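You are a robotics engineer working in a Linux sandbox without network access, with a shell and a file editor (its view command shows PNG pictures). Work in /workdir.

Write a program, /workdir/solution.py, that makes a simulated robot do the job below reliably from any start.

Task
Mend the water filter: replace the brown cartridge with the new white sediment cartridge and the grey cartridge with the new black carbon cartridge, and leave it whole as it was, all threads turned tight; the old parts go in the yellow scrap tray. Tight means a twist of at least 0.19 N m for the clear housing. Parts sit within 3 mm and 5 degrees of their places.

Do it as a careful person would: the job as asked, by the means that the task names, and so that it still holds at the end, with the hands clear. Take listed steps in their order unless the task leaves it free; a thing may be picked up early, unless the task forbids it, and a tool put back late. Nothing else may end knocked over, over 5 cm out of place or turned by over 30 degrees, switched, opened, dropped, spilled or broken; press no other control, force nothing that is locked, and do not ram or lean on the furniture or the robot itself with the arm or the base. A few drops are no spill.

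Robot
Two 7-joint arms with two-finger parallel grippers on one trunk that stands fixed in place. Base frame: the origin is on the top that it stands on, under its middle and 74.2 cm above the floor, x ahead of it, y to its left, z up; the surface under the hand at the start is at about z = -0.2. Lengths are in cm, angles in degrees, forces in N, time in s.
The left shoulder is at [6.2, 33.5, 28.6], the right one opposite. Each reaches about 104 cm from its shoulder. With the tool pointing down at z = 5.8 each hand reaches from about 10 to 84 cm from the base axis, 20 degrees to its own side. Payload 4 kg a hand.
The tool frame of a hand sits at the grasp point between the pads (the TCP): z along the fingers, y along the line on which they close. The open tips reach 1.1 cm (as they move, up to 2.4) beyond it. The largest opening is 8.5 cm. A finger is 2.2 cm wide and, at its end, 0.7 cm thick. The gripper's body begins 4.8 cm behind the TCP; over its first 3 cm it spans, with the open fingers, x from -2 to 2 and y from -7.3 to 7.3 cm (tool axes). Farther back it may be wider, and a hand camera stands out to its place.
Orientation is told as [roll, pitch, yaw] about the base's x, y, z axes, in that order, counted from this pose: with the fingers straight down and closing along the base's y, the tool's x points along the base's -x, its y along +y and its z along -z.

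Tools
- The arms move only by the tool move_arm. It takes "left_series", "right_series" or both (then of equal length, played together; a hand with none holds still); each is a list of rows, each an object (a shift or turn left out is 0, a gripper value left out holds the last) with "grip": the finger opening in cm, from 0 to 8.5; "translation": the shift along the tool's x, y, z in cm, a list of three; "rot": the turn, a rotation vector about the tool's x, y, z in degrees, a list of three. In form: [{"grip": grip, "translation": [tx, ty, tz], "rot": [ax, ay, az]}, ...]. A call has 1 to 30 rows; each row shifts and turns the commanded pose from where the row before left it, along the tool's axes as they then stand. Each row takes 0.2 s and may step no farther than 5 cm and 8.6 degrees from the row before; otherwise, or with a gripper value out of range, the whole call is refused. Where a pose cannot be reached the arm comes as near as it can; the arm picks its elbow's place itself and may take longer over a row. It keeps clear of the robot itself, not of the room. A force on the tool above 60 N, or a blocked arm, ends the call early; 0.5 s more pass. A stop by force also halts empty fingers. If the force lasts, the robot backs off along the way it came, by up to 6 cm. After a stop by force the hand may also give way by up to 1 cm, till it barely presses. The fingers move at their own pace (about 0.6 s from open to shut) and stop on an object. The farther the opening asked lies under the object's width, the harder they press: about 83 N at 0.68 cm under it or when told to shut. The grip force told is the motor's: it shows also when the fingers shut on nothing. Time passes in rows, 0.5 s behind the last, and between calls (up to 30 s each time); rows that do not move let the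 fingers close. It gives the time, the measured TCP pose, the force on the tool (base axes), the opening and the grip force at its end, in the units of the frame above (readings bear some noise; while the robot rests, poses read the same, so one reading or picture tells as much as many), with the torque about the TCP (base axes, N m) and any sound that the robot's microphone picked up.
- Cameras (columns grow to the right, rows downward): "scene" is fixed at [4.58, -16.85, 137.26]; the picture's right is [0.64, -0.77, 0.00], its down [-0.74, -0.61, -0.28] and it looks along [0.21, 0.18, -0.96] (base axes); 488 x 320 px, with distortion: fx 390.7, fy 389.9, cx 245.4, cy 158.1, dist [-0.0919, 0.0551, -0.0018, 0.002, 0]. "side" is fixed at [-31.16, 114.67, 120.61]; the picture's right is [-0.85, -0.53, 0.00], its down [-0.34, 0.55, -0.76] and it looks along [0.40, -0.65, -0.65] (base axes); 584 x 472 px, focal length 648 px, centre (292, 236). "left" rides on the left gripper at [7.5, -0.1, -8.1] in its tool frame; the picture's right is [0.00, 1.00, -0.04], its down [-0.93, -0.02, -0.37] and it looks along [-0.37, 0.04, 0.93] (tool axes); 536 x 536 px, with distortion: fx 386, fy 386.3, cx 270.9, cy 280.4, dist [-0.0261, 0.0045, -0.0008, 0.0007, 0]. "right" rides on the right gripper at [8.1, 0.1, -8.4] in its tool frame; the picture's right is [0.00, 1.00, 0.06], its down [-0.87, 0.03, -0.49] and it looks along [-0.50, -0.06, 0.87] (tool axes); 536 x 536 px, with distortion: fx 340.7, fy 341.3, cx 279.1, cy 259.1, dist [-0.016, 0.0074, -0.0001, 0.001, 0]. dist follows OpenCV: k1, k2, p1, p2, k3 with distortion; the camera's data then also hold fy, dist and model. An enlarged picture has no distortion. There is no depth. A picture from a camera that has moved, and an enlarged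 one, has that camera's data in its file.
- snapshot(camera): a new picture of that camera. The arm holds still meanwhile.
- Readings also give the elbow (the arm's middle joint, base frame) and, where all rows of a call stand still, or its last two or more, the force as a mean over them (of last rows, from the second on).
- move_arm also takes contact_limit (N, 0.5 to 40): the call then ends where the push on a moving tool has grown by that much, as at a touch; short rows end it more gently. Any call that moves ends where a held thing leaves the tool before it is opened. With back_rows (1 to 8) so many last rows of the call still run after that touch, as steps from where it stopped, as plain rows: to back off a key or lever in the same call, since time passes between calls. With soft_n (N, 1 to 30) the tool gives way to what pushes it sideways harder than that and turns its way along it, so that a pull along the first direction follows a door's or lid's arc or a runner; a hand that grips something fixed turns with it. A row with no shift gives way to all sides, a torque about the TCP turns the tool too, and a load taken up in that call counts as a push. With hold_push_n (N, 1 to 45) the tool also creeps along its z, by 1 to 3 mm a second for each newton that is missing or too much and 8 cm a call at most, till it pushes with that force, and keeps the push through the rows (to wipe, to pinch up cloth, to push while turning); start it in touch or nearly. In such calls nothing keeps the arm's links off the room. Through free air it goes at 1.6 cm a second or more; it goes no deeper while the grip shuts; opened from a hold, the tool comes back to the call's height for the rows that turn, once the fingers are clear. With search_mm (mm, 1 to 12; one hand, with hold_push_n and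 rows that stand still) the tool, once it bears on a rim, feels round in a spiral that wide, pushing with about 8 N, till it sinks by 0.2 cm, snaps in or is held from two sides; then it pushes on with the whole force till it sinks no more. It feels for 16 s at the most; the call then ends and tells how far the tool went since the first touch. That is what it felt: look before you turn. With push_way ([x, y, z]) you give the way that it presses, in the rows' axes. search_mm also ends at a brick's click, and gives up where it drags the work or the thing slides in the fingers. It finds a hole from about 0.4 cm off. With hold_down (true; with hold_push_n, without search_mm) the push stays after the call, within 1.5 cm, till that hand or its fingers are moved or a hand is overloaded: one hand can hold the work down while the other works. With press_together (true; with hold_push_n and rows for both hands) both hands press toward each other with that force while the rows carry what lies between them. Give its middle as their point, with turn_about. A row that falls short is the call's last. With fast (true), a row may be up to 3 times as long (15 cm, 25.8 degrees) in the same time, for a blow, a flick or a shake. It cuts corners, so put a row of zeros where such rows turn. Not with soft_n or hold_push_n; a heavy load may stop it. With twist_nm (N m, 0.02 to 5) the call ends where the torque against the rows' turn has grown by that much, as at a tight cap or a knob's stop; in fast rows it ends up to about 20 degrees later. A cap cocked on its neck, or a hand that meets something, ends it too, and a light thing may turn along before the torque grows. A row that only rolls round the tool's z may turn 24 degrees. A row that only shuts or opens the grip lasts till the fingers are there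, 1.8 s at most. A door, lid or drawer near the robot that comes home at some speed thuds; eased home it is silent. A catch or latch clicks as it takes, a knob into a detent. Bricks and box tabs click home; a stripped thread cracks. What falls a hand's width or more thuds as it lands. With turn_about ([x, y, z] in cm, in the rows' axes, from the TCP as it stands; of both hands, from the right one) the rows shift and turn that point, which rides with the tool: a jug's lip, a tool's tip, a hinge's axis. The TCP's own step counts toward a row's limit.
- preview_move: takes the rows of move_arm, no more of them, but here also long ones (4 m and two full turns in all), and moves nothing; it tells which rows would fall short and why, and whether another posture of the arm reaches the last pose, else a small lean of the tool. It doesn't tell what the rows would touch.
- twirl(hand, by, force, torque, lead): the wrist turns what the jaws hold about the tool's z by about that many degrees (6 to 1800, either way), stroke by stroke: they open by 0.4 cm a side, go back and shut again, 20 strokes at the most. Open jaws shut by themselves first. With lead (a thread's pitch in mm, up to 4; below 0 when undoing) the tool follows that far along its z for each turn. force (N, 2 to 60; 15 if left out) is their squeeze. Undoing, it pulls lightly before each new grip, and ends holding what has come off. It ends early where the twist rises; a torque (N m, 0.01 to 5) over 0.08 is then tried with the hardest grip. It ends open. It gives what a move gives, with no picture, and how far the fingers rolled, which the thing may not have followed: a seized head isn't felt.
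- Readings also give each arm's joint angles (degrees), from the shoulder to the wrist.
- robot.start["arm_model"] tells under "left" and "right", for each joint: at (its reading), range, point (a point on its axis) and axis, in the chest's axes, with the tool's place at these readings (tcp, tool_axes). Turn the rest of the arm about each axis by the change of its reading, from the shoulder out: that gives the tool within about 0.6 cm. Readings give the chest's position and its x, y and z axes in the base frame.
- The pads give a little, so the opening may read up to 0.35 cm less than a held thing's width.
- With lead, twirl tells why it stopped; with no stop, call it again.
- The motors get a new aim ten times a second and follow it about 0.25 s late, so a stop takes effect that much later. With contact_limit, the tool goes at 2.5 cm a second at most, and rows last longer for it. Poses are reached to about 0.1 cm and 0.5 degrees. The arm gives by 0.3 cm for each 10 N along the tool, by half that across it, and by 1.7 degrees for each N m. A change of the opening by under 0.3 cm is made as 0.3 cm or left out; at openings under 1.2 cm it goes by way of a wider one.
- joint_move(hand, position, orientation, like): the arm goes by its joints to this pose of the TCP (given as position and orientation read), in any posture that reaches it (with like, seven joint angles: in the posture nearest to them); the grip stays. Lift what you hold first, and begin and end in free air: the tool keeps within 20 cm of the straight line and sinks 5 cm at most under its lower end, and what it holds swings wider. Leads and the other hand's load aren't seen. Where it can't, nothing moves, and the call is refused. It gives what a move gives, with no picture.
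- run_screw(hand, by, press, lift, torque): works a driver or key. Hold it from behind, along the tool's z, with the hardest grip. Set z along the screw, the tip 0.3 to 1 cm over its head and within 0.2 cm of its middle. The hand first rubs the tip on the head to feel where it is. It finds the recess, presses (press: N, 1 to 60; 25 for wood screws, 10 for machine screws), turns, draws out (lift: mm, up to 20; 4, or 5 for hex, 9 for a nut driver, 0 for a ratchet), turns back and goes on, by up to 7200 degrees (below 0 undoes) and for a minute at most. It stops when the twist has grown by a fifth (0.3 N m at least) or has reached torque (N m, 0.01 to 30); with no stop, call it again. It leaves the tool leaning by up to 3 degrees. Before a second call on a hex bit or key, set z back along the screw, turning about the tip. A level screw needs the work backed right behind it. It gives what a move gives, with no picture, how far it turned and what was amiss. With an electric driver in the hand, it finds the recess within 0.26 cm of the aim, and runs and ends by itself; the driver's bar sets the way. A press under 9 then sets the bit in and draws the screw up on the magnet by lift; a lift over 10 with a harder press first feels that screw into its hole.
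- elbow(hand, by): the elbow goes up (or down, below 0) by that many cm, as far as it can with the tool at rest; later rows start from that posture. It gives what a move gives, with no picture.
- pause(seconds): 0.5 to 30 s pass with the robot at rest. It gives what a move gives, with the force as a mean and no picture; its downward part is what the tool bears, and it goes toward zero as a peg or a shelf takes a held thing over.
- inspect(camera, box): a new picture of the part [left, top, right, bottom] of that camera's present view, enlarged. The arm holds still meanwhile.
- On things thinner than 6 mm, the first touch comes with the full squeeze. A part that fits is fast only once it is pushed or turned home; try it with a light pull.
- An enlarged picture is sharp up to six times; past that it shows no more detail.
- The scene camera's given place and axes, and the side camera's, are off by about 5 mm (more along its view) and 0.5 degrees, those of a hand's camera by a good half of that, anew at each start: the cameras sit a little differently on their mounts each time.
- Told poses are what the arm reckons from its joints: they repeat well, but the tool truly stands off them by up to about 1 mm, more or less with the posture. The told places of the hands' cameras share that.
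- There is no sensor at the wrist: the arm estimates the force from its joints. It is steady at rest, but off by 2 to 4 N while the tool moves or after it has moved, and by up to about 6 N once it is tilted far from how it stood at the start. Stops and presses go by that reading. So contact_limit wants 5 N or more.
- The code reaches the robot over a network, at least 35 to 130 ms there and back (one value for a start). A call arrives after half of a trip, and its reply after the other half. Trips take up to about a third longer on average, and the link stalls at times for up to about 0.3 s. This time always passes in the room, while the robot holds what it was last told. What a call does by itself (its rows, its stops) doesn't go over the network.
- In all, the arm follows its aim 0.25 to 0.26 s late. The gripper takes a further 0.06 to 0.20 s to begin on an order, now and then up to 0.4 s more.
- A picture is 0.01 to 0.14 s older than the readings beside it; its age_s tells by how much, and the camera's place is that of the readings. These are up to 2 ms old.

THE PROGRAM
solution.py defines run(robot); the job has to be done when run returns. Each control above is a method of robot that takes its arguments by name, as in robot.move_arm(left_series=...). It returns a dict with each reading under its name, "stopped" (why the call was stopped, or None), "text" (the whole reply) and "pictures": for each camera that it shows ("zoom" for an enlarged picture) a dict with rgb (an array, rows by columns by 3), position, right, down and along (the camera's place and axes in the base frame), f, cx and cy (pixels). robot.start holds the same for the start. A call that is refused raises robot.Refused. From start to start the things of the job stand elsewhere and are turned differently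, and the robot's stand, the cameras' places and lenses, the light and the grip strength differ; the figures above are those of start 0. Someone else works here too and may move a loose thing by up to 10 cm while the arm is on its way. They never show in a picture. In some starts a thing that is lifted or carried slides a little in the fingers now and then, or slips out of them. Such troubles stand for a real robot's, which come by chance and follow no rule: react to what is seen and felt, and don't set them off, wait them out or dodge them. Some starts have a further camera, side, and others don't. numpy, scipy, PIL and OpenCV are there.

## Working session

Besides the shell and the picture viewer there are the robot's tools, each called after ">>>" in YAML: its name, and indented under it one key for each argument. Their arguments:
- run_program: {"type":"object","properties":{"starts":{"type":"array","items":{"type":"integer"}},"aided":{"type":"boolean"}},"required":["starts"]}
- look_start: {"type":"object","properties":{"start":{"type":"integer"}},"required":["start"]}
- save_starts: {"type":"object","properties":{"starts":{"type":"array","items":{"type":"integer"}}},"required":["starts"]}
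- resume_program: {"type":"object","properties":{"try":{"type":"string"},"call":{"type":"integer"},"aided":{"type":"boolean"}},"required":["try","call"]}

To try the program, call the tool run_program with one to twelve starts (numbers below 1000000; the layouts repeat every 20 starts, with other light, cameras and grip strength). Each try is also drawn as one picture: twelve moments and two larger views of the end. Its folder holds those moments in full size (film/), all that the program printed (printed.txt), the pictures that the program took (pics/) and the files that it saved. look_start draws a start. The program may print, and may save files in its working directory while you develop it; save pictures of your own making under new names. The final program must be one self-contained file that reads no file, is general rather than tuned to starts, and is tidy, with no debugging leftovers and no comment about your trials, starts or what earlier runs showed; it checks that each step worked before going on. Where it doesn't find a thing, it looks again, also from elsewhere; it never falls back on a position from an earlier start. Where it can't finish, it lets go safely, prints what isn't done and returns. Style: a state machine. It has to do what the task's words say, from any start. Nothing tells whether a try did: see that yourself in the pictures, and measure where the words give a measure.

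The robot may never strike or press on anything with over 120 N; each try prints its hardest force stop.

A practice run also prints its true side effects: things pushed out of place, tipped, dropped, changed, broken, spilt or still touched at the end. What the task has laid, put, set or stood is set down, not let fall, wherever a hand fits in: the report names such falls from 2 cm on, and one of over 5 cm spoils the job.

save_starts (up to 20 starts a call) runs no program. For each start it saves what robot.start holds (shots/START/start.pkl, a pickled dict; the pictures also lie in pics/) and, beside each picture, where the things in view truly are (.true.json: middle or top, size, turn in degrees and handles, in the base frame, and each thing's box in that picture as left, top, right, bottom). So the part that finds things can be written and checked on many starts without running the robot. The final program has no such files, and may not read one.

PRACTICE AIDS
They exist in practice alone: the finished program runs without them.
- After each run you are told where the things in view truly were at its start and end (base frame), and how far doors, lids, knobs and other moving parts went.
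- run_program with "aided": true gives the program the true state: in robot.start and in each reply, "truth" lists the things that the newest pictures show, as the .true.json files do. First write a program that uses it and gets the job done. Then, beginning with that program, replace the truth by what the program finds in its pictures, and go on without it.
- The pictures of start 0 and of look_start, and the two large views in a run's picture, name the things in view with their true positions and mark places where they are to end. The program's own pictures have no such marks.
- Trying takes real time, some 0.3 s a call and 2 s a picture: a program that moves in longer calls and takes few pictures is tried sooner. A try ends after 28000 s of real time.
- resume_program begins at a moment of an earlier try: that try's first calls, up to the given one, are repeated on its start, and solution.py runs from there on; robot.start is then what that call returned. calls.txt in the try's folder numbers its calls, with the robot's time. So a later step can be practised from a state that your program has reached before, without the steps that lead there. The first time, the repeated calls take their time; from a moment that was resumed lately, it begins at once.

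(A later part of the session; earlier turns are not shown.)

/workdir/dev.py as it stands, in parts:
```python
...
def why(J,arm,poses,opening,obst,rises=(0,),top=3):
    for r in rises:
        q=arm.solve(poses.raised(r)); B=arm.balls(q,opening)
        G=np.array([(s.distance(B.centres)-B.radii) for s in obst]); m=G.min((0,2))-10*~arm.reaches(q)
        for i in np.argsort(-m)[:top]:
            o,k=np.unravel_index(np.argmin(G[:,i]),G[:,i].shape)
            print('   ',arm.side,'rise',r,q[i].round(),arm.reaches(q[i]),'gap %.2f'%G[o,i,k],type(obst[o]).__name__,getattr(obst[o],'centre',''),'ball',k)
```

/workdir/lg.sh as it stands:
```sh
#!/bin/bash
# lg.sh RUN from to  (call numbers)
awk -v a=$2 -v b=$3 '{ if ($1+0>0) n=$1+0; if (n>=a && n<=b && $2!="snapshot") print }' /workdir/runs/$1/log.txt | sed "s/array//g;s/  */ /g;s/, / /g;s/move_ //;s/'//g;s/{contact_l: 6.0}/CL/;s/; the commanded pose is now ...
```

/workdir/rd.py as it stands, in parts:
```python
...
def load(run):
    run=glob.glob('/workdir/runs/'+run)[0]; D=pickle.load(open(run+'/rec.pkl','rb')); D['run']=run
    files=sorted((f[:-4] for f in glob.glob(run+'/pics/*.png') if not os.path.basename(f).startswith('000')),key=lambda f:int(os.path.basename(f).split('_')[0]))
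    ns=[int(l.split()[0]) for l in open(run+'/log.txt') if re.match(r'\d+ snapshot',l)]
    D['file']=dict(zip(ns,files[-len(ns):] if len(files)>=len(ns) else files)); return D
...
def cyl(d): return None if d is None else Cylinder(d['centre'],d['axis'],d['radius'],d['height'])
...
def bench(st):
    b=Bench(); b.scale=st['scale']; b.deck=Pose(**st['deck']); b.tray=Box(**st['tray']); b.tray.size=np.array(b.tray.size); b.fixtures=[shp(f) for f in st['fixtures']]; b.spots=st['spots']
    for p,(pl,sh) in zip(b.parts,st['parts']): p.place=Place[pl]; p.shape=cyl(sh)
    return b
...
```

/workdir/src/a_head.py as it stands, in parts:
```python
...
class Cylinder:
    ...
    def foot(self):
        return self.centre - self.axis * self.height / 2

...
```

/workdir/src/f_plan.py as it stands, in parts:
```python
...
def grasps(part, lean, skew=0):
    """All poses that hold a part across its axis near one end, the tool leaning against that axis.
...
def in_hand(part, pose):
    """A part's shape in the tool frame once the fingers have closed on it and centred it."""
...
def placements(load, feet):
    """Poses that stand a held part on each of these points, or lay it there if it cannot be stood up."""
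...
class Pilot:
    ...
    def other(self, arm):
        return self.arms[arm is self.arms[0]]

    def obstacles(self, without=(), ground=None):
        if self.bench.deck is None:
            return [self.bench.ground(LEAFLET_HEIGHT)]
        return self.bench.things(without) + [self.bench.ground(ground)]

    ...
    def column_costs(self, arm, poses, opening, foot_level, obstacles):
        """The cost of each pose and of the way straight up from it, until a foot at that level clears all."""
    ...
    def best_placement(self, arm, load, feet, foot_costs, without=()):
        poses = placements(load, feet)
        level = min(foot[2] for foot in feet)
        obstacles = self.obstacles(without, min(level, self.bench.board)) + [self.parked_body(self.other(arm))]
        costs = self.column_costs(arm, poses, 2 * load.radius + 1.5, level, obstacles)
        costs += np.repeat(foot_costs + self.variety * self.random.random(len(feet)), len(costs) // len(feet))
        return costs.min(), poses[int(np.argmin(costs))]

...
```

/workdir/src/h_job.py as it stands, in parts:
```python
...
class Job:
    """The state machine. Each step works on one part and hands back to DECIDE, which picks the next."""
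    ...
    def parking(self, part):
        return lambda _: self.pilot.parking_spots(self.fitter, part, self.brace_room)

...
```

>>> run_program:
  starts: [200,201,202,206,209,210,211,213]
  aided: true

```text
start 200: the program ran to its end; ended at 295 s after 118 calls; force stops 0; side effects: none; picture: runs/016_start200/film.png
truly, at the start (base frame, cm): white sediment cartridge middle [32.7, 34.4, 5.2], turned -34.0 degrees; black carbon cartridge middle [51.3, 29.2, 4.2], turned -144.0 degrees; blue end cap middle [36.8, 7.7, 14.2], turned -87.0 degrees; clear housing middle [36.8, 7.7, 10.5], turned 164.0 degrees; blue end cap middle [37.3, -2.5, 14.2], turned -87.0 degrees; clear housing middle [37.3, -2.5, 10.4], turned -18.0 degrees; brown cartridge middle [36.8, 7.7, 8.9], turned -87.0 degrees; grey cartridge middle [37.3, -2.5, 8.9], turned -87.0 degrees; scrap top [30.2, -20.8, 1.2], turned 71.0 degrees; water filter leaflet middle [55.3, 0.5, 13.1], turned -94.0 degrees; water filter base middle [37.1, 1.5, 7.7], turned -87.0 degrees; yellow scrap tray middle [30.2, -20.8, 2.0], turned 71.0 degrees; grey board middle [30.7, 3.5, 0.3], turned -94.0 degrees
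truly, at the end (base frame, cm): white sediment cartridge middle [32.7, 34.4, 5.2], turned -34.0 degrees; black carbon cartridge middle [51.3, 29.2, 4.2], turned -144.0 degrees; blue end cap middle [36.8, 7.7, 14.2], turned -87.0 degrees; clear housing middle [46.1, -29.3, 5.6], turned -156.0 degrees; blue end cap middle [37.3, -2.5, 14.2], turned -87.0 degrees; clear housing middle [37.3, -2.5, 10.4], turned -18.0 degrees; brown cartridge middle [36.8, 7.7, 8.9], turned -87.0 degrees; grey cartridge middle [37.3, -2.5, 8.9], turned -87.0 degrees; scrap top [30.2, -20.8, 1.2], turned 71.0 degrees
UNSCREW: there is no room to turn the housing
UNSCREW: there is no room to turn the housing
UNSCREW: there is no room to turn the housing
UNSCREW: there is no room to turn the housing
UNSCREW: there is no room to turn the housing
UNSCREW: there is no room to turn the housing
UNSCREW: there is no room to turn the housing
Not done: unscrew the clear housing, uncap the blue end cap, uncap the blue end cap, scrap the brown cartridge, fit the white sediment cartridge, scrap the grey cartridge, fit the black carbon cartridge, fit the clear housing, tighten the clear housing, tighten the clear housing
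real 366 calls 118

start 201: the program ran to its end; ended at 394 s after 165 calls; force stops 0; side effects: none; picture: runs/016_start201/film.png
truly, at the start (base frame, cm): white sediment cartridge middle [27.1, 4.6, 5.3], turned 62.0 degrees; black carbon cartridge middle [26.5, 25.9, 4.3], turned -172.0 degrees; blue end cap middle [35.5, -5.6, 15.0], turned -95.0 degrees; clear housing middle [35.5, -5.6, 10.9], turned 18.0 degrees; blue end cap middle [34.6, -16.4, 15.0], turned -95.0 degrees; clear housing middle [34.6, -16.4, 10.8], turned -50.0 degrees; brown cartridge middle [35.5, -5.6, 9.2], turned -95.0 degrees; grey cartridge middle [34.6, -16.4, 9.2], turned -95.0 degrees; scrap top [27.3, -38.5, 0.9], turned 87.0 degrees; water filter leaflet middle [56.5, -11.4, 12.8], turned -93.0 degrees; yellow scrap tray middle [27.3, -38.5, 1.8], turned 87.0 degrees; water filter base middle [35.0, -12.1, 7.9], turned -95.0 degrees; grey board middle [29.6, -11.8, 0.1], turned -93.0 degrees
truly, at the end (base frame, cm): white sediment cartridge middle [27.1, 4.6, 5.3], turned 62.0 degrees; black carbon cartridge middle [26.5, 25.9, 4.3], turned -172.0 degrees; blue end cap middle [35.5, -5.7, 15.0], turned -95.0 degrees; clear housing middle [38.2, 6.9, 6.8], turned 146.0 degrees; blue end cap middle [34.6, -16.5, 15.0], turned -95.0 degrees; clear housing middle [46.2, -43.1, 5.8], turned 56.0 degrees; brown cartridge middle [35.5, -5.7, 9.2], turned -95.0 degrees; grey cartridge middle [34.6, -16.5, 9.2], turned -95.0 degrees; scrap top [27.3, -38.5, 0.9], turned 87.0 degrees; yellow scrap tray middle [27.3, -38.5, 1.8], turned 87.0 degrees
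UNCAP: the hand cannot get at the cap
UNCAP: the hand cannot get at the cap
UNCAP: the hand cannot get at the cap
UNCAP: the hand cannot get at the cap
UNCAP: the hand cannot get at the cap
UNCAP: the hand cannot get at the cap
UNCAP: the hand cannot get at the cap
Not done: uncap the blue end cap, uncap the blue end cap, scrap the brown cartridge, fit the white sediment cartridge, scrap the grey cartridge, fit the black carbon cartridge, fit the clear housing, tighten the clear housing, fit the clear housing, tighten the clear housing
real 596 calls 165

start 202: the program ran to its end; ended at 513 s after 232 calls; force stops 0; side effects: none; picture: runs/016_start202/film.png
truly, at the start (base frame, cm): white sediment cartridge middle [49.9, 30.6, 4.7], turned -167.0 degrees; black carbon cartridge middle [38.3, 20.7, 5.7], turned 11.0 degrees; blue end cap middle [39.9, -0.8, 15.4], turned -87.0 degrees; clear housing middle [39.9, -0.8, 11.2], turned -87.0 degrees; blue end cap middle [40.5, -11.8, 15.4], turned -87.0 degrees; clear housing middle [40.5, -11.8, 11.2], turned -45.0 degrees; brown cartridge middle [39.9, -0.8, 9.6], turned -87.0 degrees; grey cartridge middle [40.5, -11.8, 9.6], turned -87.0 degrees; scrap top [33.7, -33.2, 1.3], turned 97.0 degrees; water filter base middle [40.3, -7.4, 8.4], turned -87.0 degrees; yellow scrap tray middle [33.7, -33.2, 2.3], turned 97.0 degrees; water filter leaflet middle [59.9, -6.9, 13.2], turned -86.0 degrees; grey board middle [33.5, -8.0, 0.4], turned -86.0 degrees
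truly, at the end (base frame, cm): white sediment cartridge middle [49.9, 30.6, 4.7], turned -167.0 degrees; black carbon cartridge middle [38.3, 20.7, 5.7], turned 11.0 degrees; blue end cap middle [49.2, 21.6, 1.0], turned -168.0 degrees; clear housing middle [27.2, 13.6, 7.2], turned -20.0 degrees; blue end cap middle [29.8, 20.2, 1.9], turned 8.0 degrees; clear housing middle [38.2, 10.7, 7.2], turned 46.0 degrees; brown cartridge middle [39.9, -0.9, 9.6], turned -87.0 degrees; grey cartridge middle [40.5, -11.9, 9.6], turned -87.0 degrees; scrap top [33.7, -33.3, 1.3], turned 97.0 degrees; yellow scrap tray middle [33.7, -33.3, 2.3], turned 97.0 degrees
UNCAP: something is in the way of setting the part down
RECOVER: there is no room to put the blue end cap down
RECOVER: there is no room to put the blue end cap down
RECOVER: there is no room to put the blue end cap down
RECOVER: there is no room to put the blue end cap down
RECOVER: there is no room to put the blue end cap down
RECOVER: there is no room to put the blue end cap down
RECOVER: there is no room to put the blue end cap down
RECOVER: there is no room to put the blue end cap down
RECOVER: there is no room to put the blue end cap down
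RECOVER: there is no room to put the blue end cap down
RECOVER: there is no room to put the blue end cap down
RECOVER: there is no room to put the blue end cap down
RECOVER: there is no room to put the blue end cap down
RECOVER: there is no room to put the blue end cap down
RECOVER: there is no room to put the blue end cap down
RECOVER: there is no room to put the blue end cap down
RECOVER: there is no room to put the blue end cap down
RECOVER: there is no room to put the blue end cap down
RECOVER: there is no room to put the blue end cap down
RECOVER: there is no room to put the blue end cap down
RECOVER: there is no room to put the blue end cap down
Not done: scrap the brown cartridge, fit the white sediment cartridge, scrap the grey cartridge, fit the black carbon cartridge, fit the blue end cap, fit the blue end cap, fit the clear housing, tighten the clear housing, fit the clear housing, tighten the clear housing
real 862 calls 232

start 206: the program ran to its end; ended at 505 s after 213 calls; force stops 0; side effects: none; picture: runs/016_start206/film.png
truly, at the start (base frame, cm): white sediment cartridge middle [34.2, 21.2, 5.5], turned 145.0 degrees; black carbon cartridge middle [56.4, 37.2, 1.7], turned 131.0 degrees; blue end cap middle [38.6, 6.9, 14.8], turned -90.0 degrees; clear housing middle [38.6, 6.9, 10.8], turned -90.0 degrees; blue end cap middle [38.6, -3.7, 14.8], turned -90.0 degrees; clear housing middle [38.6, -3.7, 10.8], turned -90.0 degrees; brown cartridge middle [38.6, 6.9, 9.3], turned -90.0 degrees; grey cartridge middle [38.6, -3.7, 9.3], turned -90.0 degrees; scrap top [31.2, -20.7, 1.3], turned 67.0 degrees; yellow scrap tray middle [31.2, -20.7, 2.1], turned 67.0 degrees; water filter base middle [38.6, 0.5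, 8.0], turned -90.0 degrees; grey board middle [34.5, 2.1, 0.4], turned -96.0 degrees; water filter leaflet middle [60.8, 3.4, 13.2], turned -97.0 degrees
truly, at the end (base frame, cm): white sediment cartridge middle [34.2, 21.2, 5.5], turned 145.0 degrees; black carbon cartridge middle [43.6, 23.5, 5.5], turned 114.0 degrees; blue end cap middle [45.6, 17.6, 1.9], turned -168.0 degrees; clear housing middle [28.5, 31.8, 6.9], turned -53.0 degrees; blue end cap middle [38.6, -3.6, 14.8], turned -90.0 degrees; clear housing middle [40.7, 30.6, 6.9], turned 0.0 degrees; brown cartridge middle [38.6, 6.9, 9.3], turned -90.0 degrees; grey cartridge middle [38.6, -3.6, 9.3], turned -90.0 degrees; scrap top [31.2, -20.7, 1.3], turned 67.0 degrees
STAND: there is no clear way for the arm
STAND: there is no clear way for the arm
STAND: there is no clear way for the arm
STAND: there is no clear way for the arm
STAND: there is no clear way for the arm
UNCAP: the hand cannot get at the cap
UNCAP: the hand cannot get at the cap
UNCAP: the hand cannot get at the cap
UNCAP: the hand cannot get at the cap
UNCAP: the hand cannot get at the cap
UNCAP: the hand cannot get at the cap
UNCAP: the hand cannot get at the cap
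Not done: uncap the blue end cap, scrap the brown cartridge, fit the white sediment cartridge, scrap the grey cartridge, fit the black carbon cartridge, fit the blue end cap, fit the clear housing, tighten the clear housing, fit the clear housing, tighten the clear housing
real 754 calls 213

start 209: the program ran to its end; ended at 458 s after 186 calls; force stops 0; side effects: none; picture: runs/016_start209/film.png
truly, at the start (base frame, cm): white sediment cartridge middle [36.8, 39.4, 1.6], turned 0.0 degrees; black carbon cartridge middle [45.1, 26.5, 5.4], turned -129.0 degrees; blue end cap middle [37.6, 7.3, 15.0], turned -85.0 degrees; clear housing middle [37.6, 7.3, 10.9], turned -36.0 degrees; blue end cap middle [38.5, -3.4, 15.0], turned -85.0 degrees; clear housing middle [38.5, -3.4, 10.9], turned -2.0 degrees; brown cartridge middle [37.6, 7.3, 9.3], turned -85.0 degrees; grey cartridge middle [38.5, -3.4, 9.3], turned -85.0 degrees; scrap top [32.0, -24.7, 1.2], turned 90.0 degrees; water filter leaflet middle [57.5, -3.4, 13.1], turned -91.0 degrees; water filter base middle [38.2, 0.8, 8.1], turned -85.0 degrees; grey board middle [32.2, 0.5, 0.3], turned -90.0 degrees; yellow scrap tray middle [32.0, -24.7, 2.1], turned 90.0 degrees
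truly, at the end (base frame, cm): white sediment cartridge middle [25.2, 9.0, 5.4], turned -51.0 degrees; black carbon cartridge middle [45.1, 26.6, 5.4], turned -129.0 degrees; blue end cap middle [37.7, 7.4, 15.0], turned -85.0 degrees; clear housing middle [31.0, -14.2, 6.9], turned -89.0 degrees; blue end cap middle [38.6, -3.3, 15.0], turned -85.0 degrees; clear housing middle [49.2, -30.0, 6.0], turned -164.0 degrees; brown cartridge middle [37.7, 7.4, 9.3], turned -85.0 degrees; grey cartridge middle [38.6, -3.3, 9.3], turned -85.0 degrees; scrap top [32.0, -24.6, 1.2], turned 90.0 degrees
UNCAP: the hand cannot get at the cap
UNCAP: the hand cannot get at the cap
UNCAP: the hand cannot get at the cap
UNCAP: the hand cannot get at the cap
UNCAP: the hand cannot get at the cap
UNCAP: the hand cannot get at the cap
UNCAP: the hand cannot get at the cap
Not done: uncap the blue end cap, uncap the blue end cap, scrap the brown cartridge, fit the white sediment cartridge, scrap the grey cartridge, fit the black carbon cartridge, fit the clear housing, tighten the clear housing, fit the clear housing, tighten the clear housing
real 667 calls 186

start 210: the program ran to its end; ended at 556 s after 228 calls; force stops 0; side effects: none; picture: runs/016_start210/film.png
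truly, at the start (base frame, cm): white sediment cartridge middle [19.8, -2.6, 4.8], turned -138.0 degrees; black carbon cartridge middle [23.1, 11.6, 4.8], turned 44.0 degrees; blue end cap middle [42.9, 4.1, 14.1], turned 3.0 degrees; clear housing middle [42.9, 4.1, 10.0], turned 3.0 degrees; blue end cap middle [53.3, 4.8, 14.1], turned 3.0 degrees; clear housing middle [53.3, 4.8, 10.0], turned 3.0 degrees; brown cartridge middle [42.9, 4.1, 8.6], turned 3.0 degrees; grey cartridge middle [53.3, 4.8, 8.6], turned 3.0 degrees; scrap top [75.5, -3.7, 0.7], turned -22.0 degrees; water filter leaflet middle [51.5, 24.5, 12.5], turned -8.0 degrees; water filter base middle [49.2, 4.5, 7.3], turned 3.0 degrees; grey board middle [49.9, -1.9, -0.2], turned -7.0 degrees
truly, at the end (base frame, cm): white sediment cartridge middle [19.8, -2.6, 4.8], turned -138.0 degrees; black carbon cartridge middle [23.1, 11.6, 4.8], turned 44.0 degrees; blue end cap middle [43.0, 4.2, 14.1], turned 3.0 degrees; clear housing middle [31.1, -6.5, 6.2], turned 35.0 degrees; blue end cap middle [53.4, 4.9, 14.1], turned 3.0 degrees; clear housing middle [30.1, 4.4, 6.2], turned -17.0 degrees; brown cartridge middle [43.0, 4.2, 8.6], turned 3.0 degrees; grey cartridge middle [53.4, 4.9, 8.6], turned 3.0 degrees; scrap top [75.5, -3.6, 0.7], turned -22.0 degrees; water filter leaflet middle [51.5, 24.5, 12.5], turned -8.0 degrees; water filter base middle [49.3, 4.6, 7.3], turned 3.0 degrees
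SURVEY: neither hand can hold the filter down
UNCAP: the hand cannot get at the cap
UNCAP: the hand cannot get at the cap
UNCAP: the hand cannot get at the cap
UNCAP: the hand cannot get at the cap
UNCAP: the hand cannot get at the cap
UNCAP: the hand cannot get at the cap
UNCAP: the hand cannot get at the cap
Not done: uncap the blue end cap, uncap the blue end cap, scrap the brown cartridge, fit the white sediment cartridge, scrap the grey cartridge, fit the black carbon cartridge, fit the clear housing, tighten the clear housing, fit the clear housing, tighten the clear housing
real 774 calls 228

start 211: the program ran to its end; ended at 443 s after 192 calls; force stops 0; side effects: none; picture: runs/016_start211/film.png
truly, at the start (base frame, cm): white sediment cartridge middle [39.5, 25.6, 5.9], turned -76.0 degrees; black carbon cartridge middle [29.2, 10.2, 5.9], turned -28.0 degrees; blue end cap middle [39.4, 0.7, 16.3], turned -100.0 degrees; clear housing middle [39.4, 0.7, 11.9], turned -18.0 degrees; blue end cap middle [37.3, -10.8, 16.3], turned -100.0 degrees; clear housing middle [37.3, -10.8, 12.0], turned 107.0 degrees; brown cartridge middle [39.4, 0.7, 10.1], turned -100.0 degrees; grey cartridge middle [37.3, -10.8, 10.1], turned -100.0 degrees; scrap top [33.4, -31.2, 1.2], turned 75.0 degrees; water filter leaflet middle [57.6, -8.6, 13.1], turned -92.0 degrees; water filter base middle [38.1, -6.3, 8.7], turned -100.0 degrees; yellow scrap tray middle [33.4, -31.2, 2.0], turned 75.0 degrees; grey board middle [32.2, -5.8, 0.3], turned -91.0 degrees
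truly, at the end (base frame, cm): white sediment cartridge middle [39.6, 25.7, 5.9], turned -76.0 degrees; black carbon cartridge middle [29.2, 10.3, 5.9], turned -28.0 degrees; blue end cap middle [49.4, -37.1, 0.9], turned 137.0 degrees; clear housing middle [22.5, -20.0, 7.5], turned -62.0 degrees; blue end cap middle [37.4, -10.8, 16.3], turned -100.0 degrees; clear housing middle [39.3, 15.0, 7.5], turned -84.0 degrees; brown cartridge middle [39.4, 0.7, 10.1], turned -100.0 degrees; grey cartridge middle [37.3, -10.8, 10.1], turned -100.0 degrees; scrap top [33.5, -31.1, 1.2], turned 75.0 degrees; yellow scrap tray middle [33.5, -31.1, 2.0], turned 75.0 degrees
UNCAP: the hand cannot get at the cap
UNCAP: the hand cannot get at the cap
UNCAP: the hand cannot get at the cap
UNCAP: the hand cannot get at the cap
UNCAP: the hand cannot get at the cap
UNCAP: the hand cannot get at the cap
UNCAP: the hand cannot get at the cap
Not done: uncap the blue end cap, scrap the brown cartridge, fit the white sediment cartridge, scrap the grey cartridge, fit the black carbon cartridge, fit the blue end cap, fit the clear housing, tighten the clear housing, fit the clear housing, tighten the clear housing
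real 740 calls 192

start 213: the program ran to its end; ended at 220 s after 74 calls; force stops 0; side effects: none; picture: runs/016_start213/film.png
truly, at the start (base frame, cm): white sediment cartridge middle [38.6, 28.0, 5.1], turned 83.0 degrees; black carbon cartridge middle [31.2, 20.8, 5.1], turned -127.0 degrees; blue end cap middle [34.2, 5.6, 14.1], turned -90.0 degrees; clear housing middle [34.2, 5.6, 10.2], turned -90.0 degrees; blue end cap middle [34.3, -4.5, 14.1], turned -90.0 degrees; clear housing middle [34.3, -4.5, 10.2], turned -90.0 degrees; brown cartridge middle [34.2, 5.6, 8.8], turned -90.0 degrees; grey cartridge middle [34.3, -4.5, 8.8], turned -90.0 degrees; scrap top [27.8, -23.8, 1.1], turned 97.0 degrees; water filter leaflet middle [53.0, -2.8, 13.0], turned -90.0 degrees; yellow scrap tray middle [27.8, -23.8, 1.9], turned 97.0 degrees; water filter base middle [34.3, -0.5, 7.6], turned -90.0 degrees; grey board middle [27.9, -0.4, 0.2], turned -92.0 degrees
truly, at the end (base frame, cm): white sediment cartridge middle [38.6, 28.0, 5.1], turned 83.0 degrees; black carbon cartridge middle [31.2, 20.8, 5.1], turned -127.0 degrees; blue end cap middle [34.2, 5.6, 14.1], turned -90.0 degrees; clear housing middle [34.2, 5.6, 10.2], turned -90.0 degrees; blue end cap middle [34.3, -4.5, 14.1], turned -90.0 degrees; clear housing middle [34.3, -4.5, 10.2], turned -90.0 degrees; brown cartridge middle [34.2, 5.6, 8.8], turned -90.0 degrees; grey cartridge middle [34.3, -4.5, 8.8], turned -90.0 degrees; scrap top [27.8, -23.8, 1.1], turned 97.0 degrees
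UNSCREW: there is no room to turn the housing
UNSCREW: there is no room to turn the housing
UNSCREW: there is no room to turn the housing
UNSCREW: there is no room to turn the housing
UNSCREW: there is no room to turn the housing
UNSCREW: there is no room to turn the housing
UNSCREW: there is no room to turn the housing
Not done: unscrew the clear housing, unscrew the clear housing, uncap the blue end cap, uncap the blue end cap, scrap the brown cartridge, fit the white sediment cartridge, scrap the grey cartridge, fit the black carbon cartridge, tighten the clear housing, tighten the clear housing
real 194 calls 74
```

```bash
cd /workdir && for s in 200 201 209 213; do grep -B1 "hold_push" runs/016_start$s/log.txt | sed "s/array//g;s/  */ /g;s/, / /g" | cut -c1-170; done; for s in 200 202 206; do grep "SEE\|SETB" runs/016_start$s/log.txt | uniq | sed "s/array//g;s/  */ /g;s/, / /g;s/ cartridge//;s/SEE //;s/[()]//g" | cut -c1-150; echo; done
```

```text
67 t189 move_ l 29 {'contact_l': 6.0} [32.94 1.4 7.71] [48.3 -15.1 -44.0] F [-0.3 2.2 3.8] Tz -0.08 w 0.0 g 63 j3 -1 j7 95 
68 t193 move_ l 16 {'hold_push': 30.0} [32.86 1.31 6.57] [51.0 -13.8 -45.3] F [-0.7 0.8 29.4] Tz -0.28 w 0.0 g 63 j3 -1 j7 96 
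68 t195 move_ l 30 {'contact_l': 6.0} [30.75 -9.74 7.97] [-48.0 -15.2 42.1] F [-0.1 1.5 -1.5] Tz -0.29 w 0.0 g 74 j3 -8 j7 -63 
69 t199 move_ l 16 {'hold_push': 30.0} [30.72 -9.62 6.55] [-51.6 -13.7 43.8] F [-0.4 3.2 28.7] Tz -0.13 w 0.0 g 74 j3 -10 j7 -71 
88 t245 move_ l 30 {'contact_l': 6.0} [33.86 0.62 8.04] [48.6 -15.0 -42.4] F [0.1 -1.9 2.4] Tz 0.59 w 0.0 g 63 j3 -1 j7 98 
89 t248 move_ l 16 {'hold_push': 30.0} [33.76 0.4 6.68] [54.9 -13.0 -43.5] F [-0.7 -4.4 31.1] Tz 0.56 w 0.0 g 64 j3 0 j7 98 
70 t206 move_ r 29 {'contact_l': 6.0} [30.05 1.53 7.57] [-48.3 -15.3 47.1] F [-0.3 1.4 0.8] Tz -0.08 w 0.0 g 60 j3 -1 j7 96 ['head pan tilt: [-6.1 61.7]']
71 t210 move_ r 16 {'hold_push': 30.0} [29.96 1.7 6.38] [-53.6 -12.8 48.6] F [-1.0 3.8 29.2] Tz -0.03 w 0.0 g 59 j3 -1 j7 98 ['head pan tilt: [-6.1 61.7]']
 search black carbon 0.45 [51.39 29.31 4.08] [0. 0. 1.] TRUE [51.3 29.2 4.2] 0 cpu 6
 search black carbon 0.61 [51.28 29.21 4.28] [0. 0. 1.] TRUE [51.3 29.2 4.2] 0 cpu 3
 search white sediment 0.51 [32.73 34.41 5.23] [0. 0. 1.] TRUE [32.7 34.4 5.2] 0 cpu 7
 search white sediment 0.58 [32.73 34.36 5.25] [0. 0. 1.] TRUE [32.7 34.4 5.2] 0 cpu 3
 filter 0.99 moved [-0.01 0.01] ERR [-0.02 0. 0.02 0. ]
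 filter 0.88 moved [-0.04 -0.01] ERR [-0.04 -0. -0.05 -0.01]
 load clear housing 0.22 moved [-0. 0. -0.2] 0.0 ERR [ 0.09 -0.01 -0.18] 1
 load clear housing 0.32 moved [-0. 0. 0.05] 0.0 ERR [ 0.09 -0.01 -0.19] 1
SETBACK there is no room to turn the housing

 search black carbon 0.53 [38.29 20.73 5.55] [0. 0. 1.] TRUE [38.3 20.7 5.7] 0 cpu 7
 search black carbon 0.63 [38.28 20.68 5.77] [0. 0. 1.] TRUE [38.3 20.7 5.7] 0 cpu 3
 search white sediment 0.36 [49.9  30.68 4.55] [0. 0. 1.] TRUE [49.9 30.6 4.7] 0 cpu 6
 search white sediment 0.38 [49.85 30.6  4.83] [0. 0. 1.] TRUE [49.9 30.6 4.7] 0 cpu 3
 filter 0.97 moved [-0.04 -0.01] ERR [-0.04 -0.01 -0.03 -0.01]
 filter 0.93 moved [0.07 0.06] ERR [0.05 0.05 0.01 0.05]
 load clear housing 0.3 moved [ 0. 0. -0.05] 0.0 ERR [ 0.01 0.  -0.16] 1
 load clear housing 0.29 moved [ 0. 0. -0.05] 0.0 ERR [ 0.02 -0.03 -0.12] 0
 filter 0.89 moved [-0.02 -0.07] ERR [0.01 0.08 0.03 0.08]
 load clear housing 0.31 moved [ 0. -0. 0.05] 0.0 ERR [-0.11 -0.  -0.07] 0
 load clear housing 0.28 moved [-0. -0. 0.05] 0.0 ERR [-0.15 -0.03 0. ] 0
 filter 0.88 moved [ 0.03 -0. ] ERR [0.05 0.08 0.05 0.08]
 load blue end cap 0.27 moved [ 0. 0. -0.2] 0.0 ERR [-0.02 -0.02 -0.18] 0
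 load blue end cap 0.41 moved [ 0. -0. -0.] 0.0 ERR [ 0.04 0.01 -0.12] 0
 filter 0.93 moved [-0.03 -0.07] ERR [-0.03 0. 0.06 0.01]
 load blue end cap 0.09 moved [0. 0. 0.] 0.0 ERR [ 0.  -0.01 0.04] 0
 load blue end cap 0.35 moved [ 0. 0. -0.25] 0.0 ERR [ 0.01 -0.02 -0.22] 0
 load blue end cap 0.32 moved [-0. -0. 0.] 0.0 ERR [ 0.01 -0.06 -0.17] 1
SETBACK something is in the way of setting the part down
 load blue end cap 0.36 moved [-0. 0. -0.] 0.0 ERR [ 0.07 -0.04 -0.28] 1
SETBACK there is no room to put the blue end cap down
 load blue end cap 0.36 moved [0. 0. 0.] 0.0 ERR [ 0.07 -0.04 -0.28] 1
SETBACK there is no room to put the blue end cap down
 load blue end cap 0.37 moved [0. 0. 0.] 0.0 ERR [ 0.07 -0.04 -0.18] 1
SETBACK there is no room to put the blue end cap down
 load blue end cap 0.36 moved [0. 0. 0.] 0.0 ERR [ 0.07 -0.04 -0.18] 1
SETBACK there is no room to put the blue end cap down
 load blue end cap 0.36 moved [0. 0. 0.] 0.0 ERR [ 0.07 -0.04 -0.18] 1
SETBACK there is no room to put the blue end cap down
 load blue end cap 0.35 moved [0. 0. 0.] 0.0 ERR [ 0.07 -0.04 -0.18] 1
SETBACK there is no room to put the blue end cap down
 load blue end cap 0.36 moved [0. 0. 0.] 0.0 ERR [ 0.07 -0.04 -0.18] 1
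SETBACK there is no room to put the blue end cap down
 load blue end cap 0.36 moved [0. 0. 0.] 0.0 ERR [ 0.07 -0.04 -0.18] 1
SETBACK there is no room to put the blue end cap down
 load blue end cap 0.36 moved [0. 0. 0.] 0.0 ERR [ 0.07 -0.04 -0.18] 1
SETBACK there is no room to put the blue end cap down
 load blue end cap 0.37 moved [0. 0. 0.] 0.0 ERR [ 0.07 -0.04 -0.18] 1
SETBACK there is no room to put the blue end cap down
 load blue end cap 0.35 moved [0. 0. 0.] 0.0 ERR [ 0.07 -0.04 -0.18] 1
SETBACK there is no room to put the blue end cap down
 load blue end cap 0.36 moved [0. 0. 0.] 0.0 ERR [ 0.07 -0.04 -0.18] 1
SETBACK there is no room to put the blue end cap down
 load blue end cap 0.36 moved [0. 0. 0.] 0.0 ERR [ 0.07 -0.04 -0.18] 1
SETBACK there is no room to put the blue end cap down
 load blue end cap 0.36 moved [0. 0. 0.] 0.0 ERR [ 0.07 -0.04 -0.18] 1
SETBACK there is no room to put the blue end cap down
 load blue end cap 0.36 moved [0. 0. 0.] 0.0 ERR [ 0.07 -0.04 -0.18] 1
SETBACK there is no room to put the blue end cap down
 load blue end cap 0.36 moved [0. 0. 0.] 0.0 ERR [ 0.07 -0.04 -0.18] 1
SETBACK there is no room to put the blue end cap down
 load blue end cap 0.37 moved [0. 0. 0.] 0.0 ERR [ 0.07 -0.04 -0.18] 1
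SETBACK there is no room to put the blue end cap down
 load blue end cap 0.36 moved [0. 0. 0.] 0.0 ERR [ 0.07 -0.04 -0.18] 1
SETBACK there is no room to put the blue end cap down
 load blue end cap 0.37 moved [0. 0. 0.] 0.0 ERR [ 0.07 -0.04 -0.18] 1
SETBACK there is no room to put the blue end cap down
 load blue end cap 0.36 moved [0. 0. 0.] 0.0 ERR [ 0.07 -0.04 -0.18] 1
SETBACK there is no room to put the blue end cap down
 load blue end cap 0.36 moved [0. 0. 0.] 0.0 ERR [ 0.07 -0.04 -0.18] 1
SETBACK there is no room to put the blue end cap down

 search black carbon 0.28 [56.53 37.02 1.41] [0.76 0.65 0. ] TRUE [56.4 37.2 1.7] 90 cpu 5
 search black carbon 0.43 [56.43 37.07 1.65] [0.76 0.65 0. ] TRUE [56.4 37.2 1.7] 90 cpu 3
 search white sediment 0.51 [34.14 21.08 5.49] [0. 0. 1.] TRUE [34.2 21.2 5.5] 0 cpu 6
 search white sediment 0.6 [34.13 21.12 5.52] [0. 0. 1.] TRUE [34.2 21.2 5.5] 0 cpu 3
SETBACK there is no clear way for the arm
 black carbon 0.4 moved [ 0.02 -0.02 0.05] ERR [ 0.05 -0.15 0. ] 90
 load black carbon 0.44 moved [ 0.04 -0. -0.15] 1.1 ERR [ 0.02 -0.08 -0.15] 90
 load black carbon 0.49 moved [-0.05 0. 0.06] 0.6 ERR [-0.08 -0.05 0.01] 179
 filter 0.98 moved [-0.02 0.05] ERR [-0.04 -0.03 -0.16 -0.03]
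 filter 0.92 moved [0.02 0. ] ERR [-0.03 -0.03 -0.14 -0.03]
 load clear housing 0.24 moved [ 0. -0. -0.] 0.0 ERR [-0.09 -0.07 -0.07] 1
 load clear housing 0.21 moved [-0. -0. 0.3] 0.0 ERR [-0.1  0.06 0.18] 0
 filter 0.91 moved [ 0.06 -0.07] ERR [ 0.01 -0.1 -0.06 -0.1 ]
 load clear housing 0.19 moved [0. 0. 0.25] 0.0 ERR [-0.06 0.06 0.15] 1
 load clear housing 0.29 moved [-0. -0. -0.1] 0.0 ERR [0.03 0.08 0.06] 0
 filter 0.92 moved [-0.03 0.11] ERR [ 0.01 0.01 -0.13 0.01]
 load blue end cap 0.14 moved [0. 0. 0.] 0.0 ERR [0.05 0.07 0.03] 0
 load blue end cap 0.34 moved [ 0. -0. -0.05] 0.0 ERR [ 0.06 -0.02 0.03] 0
SETBACK the hand cannot get at the cap
```

```bash
cd /workdir && cat >> rd.py <<'E'
class FakeRobot:
    Refused=KeyError
    def __init__(s,start): s.start=start
def job(D,st=None,m=None):
    st=st or D['end']; m=m or D['views'][-1]; n=int(D['run'].split('start')[1])
    start=D.get('start') or pickle.load(open(f'/workdir/shots/{n%20}/start.pkl','rb')); J=Job(FakeRobot({**start,**m['reading']}))
    b=bench(st); J.bench.__dict__.update(b.__dict__)
    for a in J.arms:
        if a.side in st['loads']: i,l=st['loads'][a.side]; a.part,a.load=J.bench.parts[i],cyl(l)
    return J
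E
python3 - <<'E' 2>&1 | sed 's/  */ /g'
import sys; sys.path.insert(0,'/workdir')
from rd import *
for s,what,side in ((200,'h',1),(201,'c',0),(206,'c',1),(209,'c',0),(210,'c',0),(211,'c',1)):
    D=load(f'016_start{s}'); J=job(D); P=J.pilot; b=J.bench
    H=[a for a in J.arms if a.opening<1][0]; P.holder=H; F=J.fitter=P.other(H); J.brace_room=H.body; seat=b.seats[side]
    part=seat.housing if what=='h' else seat.cap; G=grasps(part,0); ob=P.obstacles(seat.parts)+[H.body]
    c=P.column_costs(F,G,2*part.shape.radius+1.5,part.shape.foot[2],ob); feet,fc=J.parking(part)(F)
    print(s,'fitter',F.side,''.join('#' if x>=1000 else '.' for x in c),'spots',len(b.spots),len(feet),'place',P.best_placement(F,in_hand(part,G[0]),feet,fc,[part])[0].round())
    if what=='h': why(J,F,G[c>=1000][::5],6.8,ob,(0,15),4)
    else:
        pl=placements(in_hand(part,G[0]),feet); why(J,F,pl,4.5,P.obstacles([part],feet[:,2].min())+[H.body],(0,),1)
E
./lg.sh 016_start202 196 203 170
```

```text
200 fitter right ...####............###........ spots 423 14 place 1006.0
 right rise 0 [ 44. 28. 0. 103. -0. 49. 16.] True gap -0.42 Balls ball 14
 right rise 0 [ 44. 28. 0. 103. -0. 49. 172.] False gap 0.28 Balls ball 5
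 right rise 15 [44. 19. 0. 87. -0. 74. 16.] True gap 3.56 Cylinder [ 6. -33.01 9. ] ball 30
 right rise 15 [ 44. 19. 0. 87. -0. 74. 172.] False gap 3.56 Cylinder [ 6. -33.01 9. ] ball 30
201 fitter right ...##......................... spots 429 20 place 1005.0
 right rise 0 [ 56. 57. 0. 65. -0. 57. 139.] True gap -0.81 Balls ball 29
206 fitter left .........................###.. spots 416 20 place 1005.0
 left rise 0 [ 37. 30. 0. 135. 0. 15. -142.] True gap -1.01 Balls ball 19
209 fitter right ....##........................ spots 426 15 place 1005.0
 right rise 0 [ 60. 39. 0. 110. -0. 31. -30.] True gap -2.92 Balls ball 27
210 fitter left ..........................##.. spots 995 20 place 1007.0
 left rise 0 [76. 47. 0. 93. 0. 40. -1.] True gap 0.54 Box [ -0. -0. -50.77] ball 0
211 fitter right ..###......................... spots 352 15 place 1009.0
 right rise 0 [ 60. 38. 0. 110. -0. 32. -30.] True gap -0.72 Balls ball 27
 SEE load blue end cap 0.09 moved [0. 0. 0.] 0.0 ERR (([ 0.  -0.01 0.04]) 0)
197 t468 joint l 0 [30.19 20.72 23.86] [0.0 0.3 -135.0] F [-0.9 -0.6 -0.8] Tz -0.02 w 3.15 g 48 j3 4 j7 -72 
 SEE load blue end cap 0.35 moved [ 0. 0. -0.25] 0.0 ERR (([ 0.01 -0.02 -0.22]) 0)
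199 t475 l 30 CL [30.18 20.68 9.12] [0.1 -0.2 -135.1] F [0.7 -1.6 -0.1] Tz -0.04 w 3.15 g 48 j3 0 j7 -71 
200 t478 l 9 CL [30.18 20.67 5.1] [0.2 -0.6 -135.1] F [0.4 -0.9 0.2] Tz -0.15 w 3.15 g 48 j3 -1 j7 -70 stopped in row 9 (left hand): the force on the tool changed by as m
 SEE load blue end cap 0.32 moved [-0. -0. 0.] 0.0 ERR (([ 0.01 -0.06 -0.17]) 1)
SETBACK something is in the way of setting the part down
== RECOVER (blue end cap 1) fitter left real 786 cpu 34
202 t481 l 10 [30.13 20.59 23.61] [0.1 -0.3 -135.1] F [0.3 0.8 -1.6] Tz 0.0 w 3.15 g 48 j3 0 j7 -71 
 SEE load blue end cap 0.36 moved [-0. 0. -0.] 0.0 ERR (([ 0.07 -0.04 -0.28]) 1)
SETBACK there is no room to put the blue end cap down
== RECOVER (blue end cap 1) fitter left real 793 cpu 34
```

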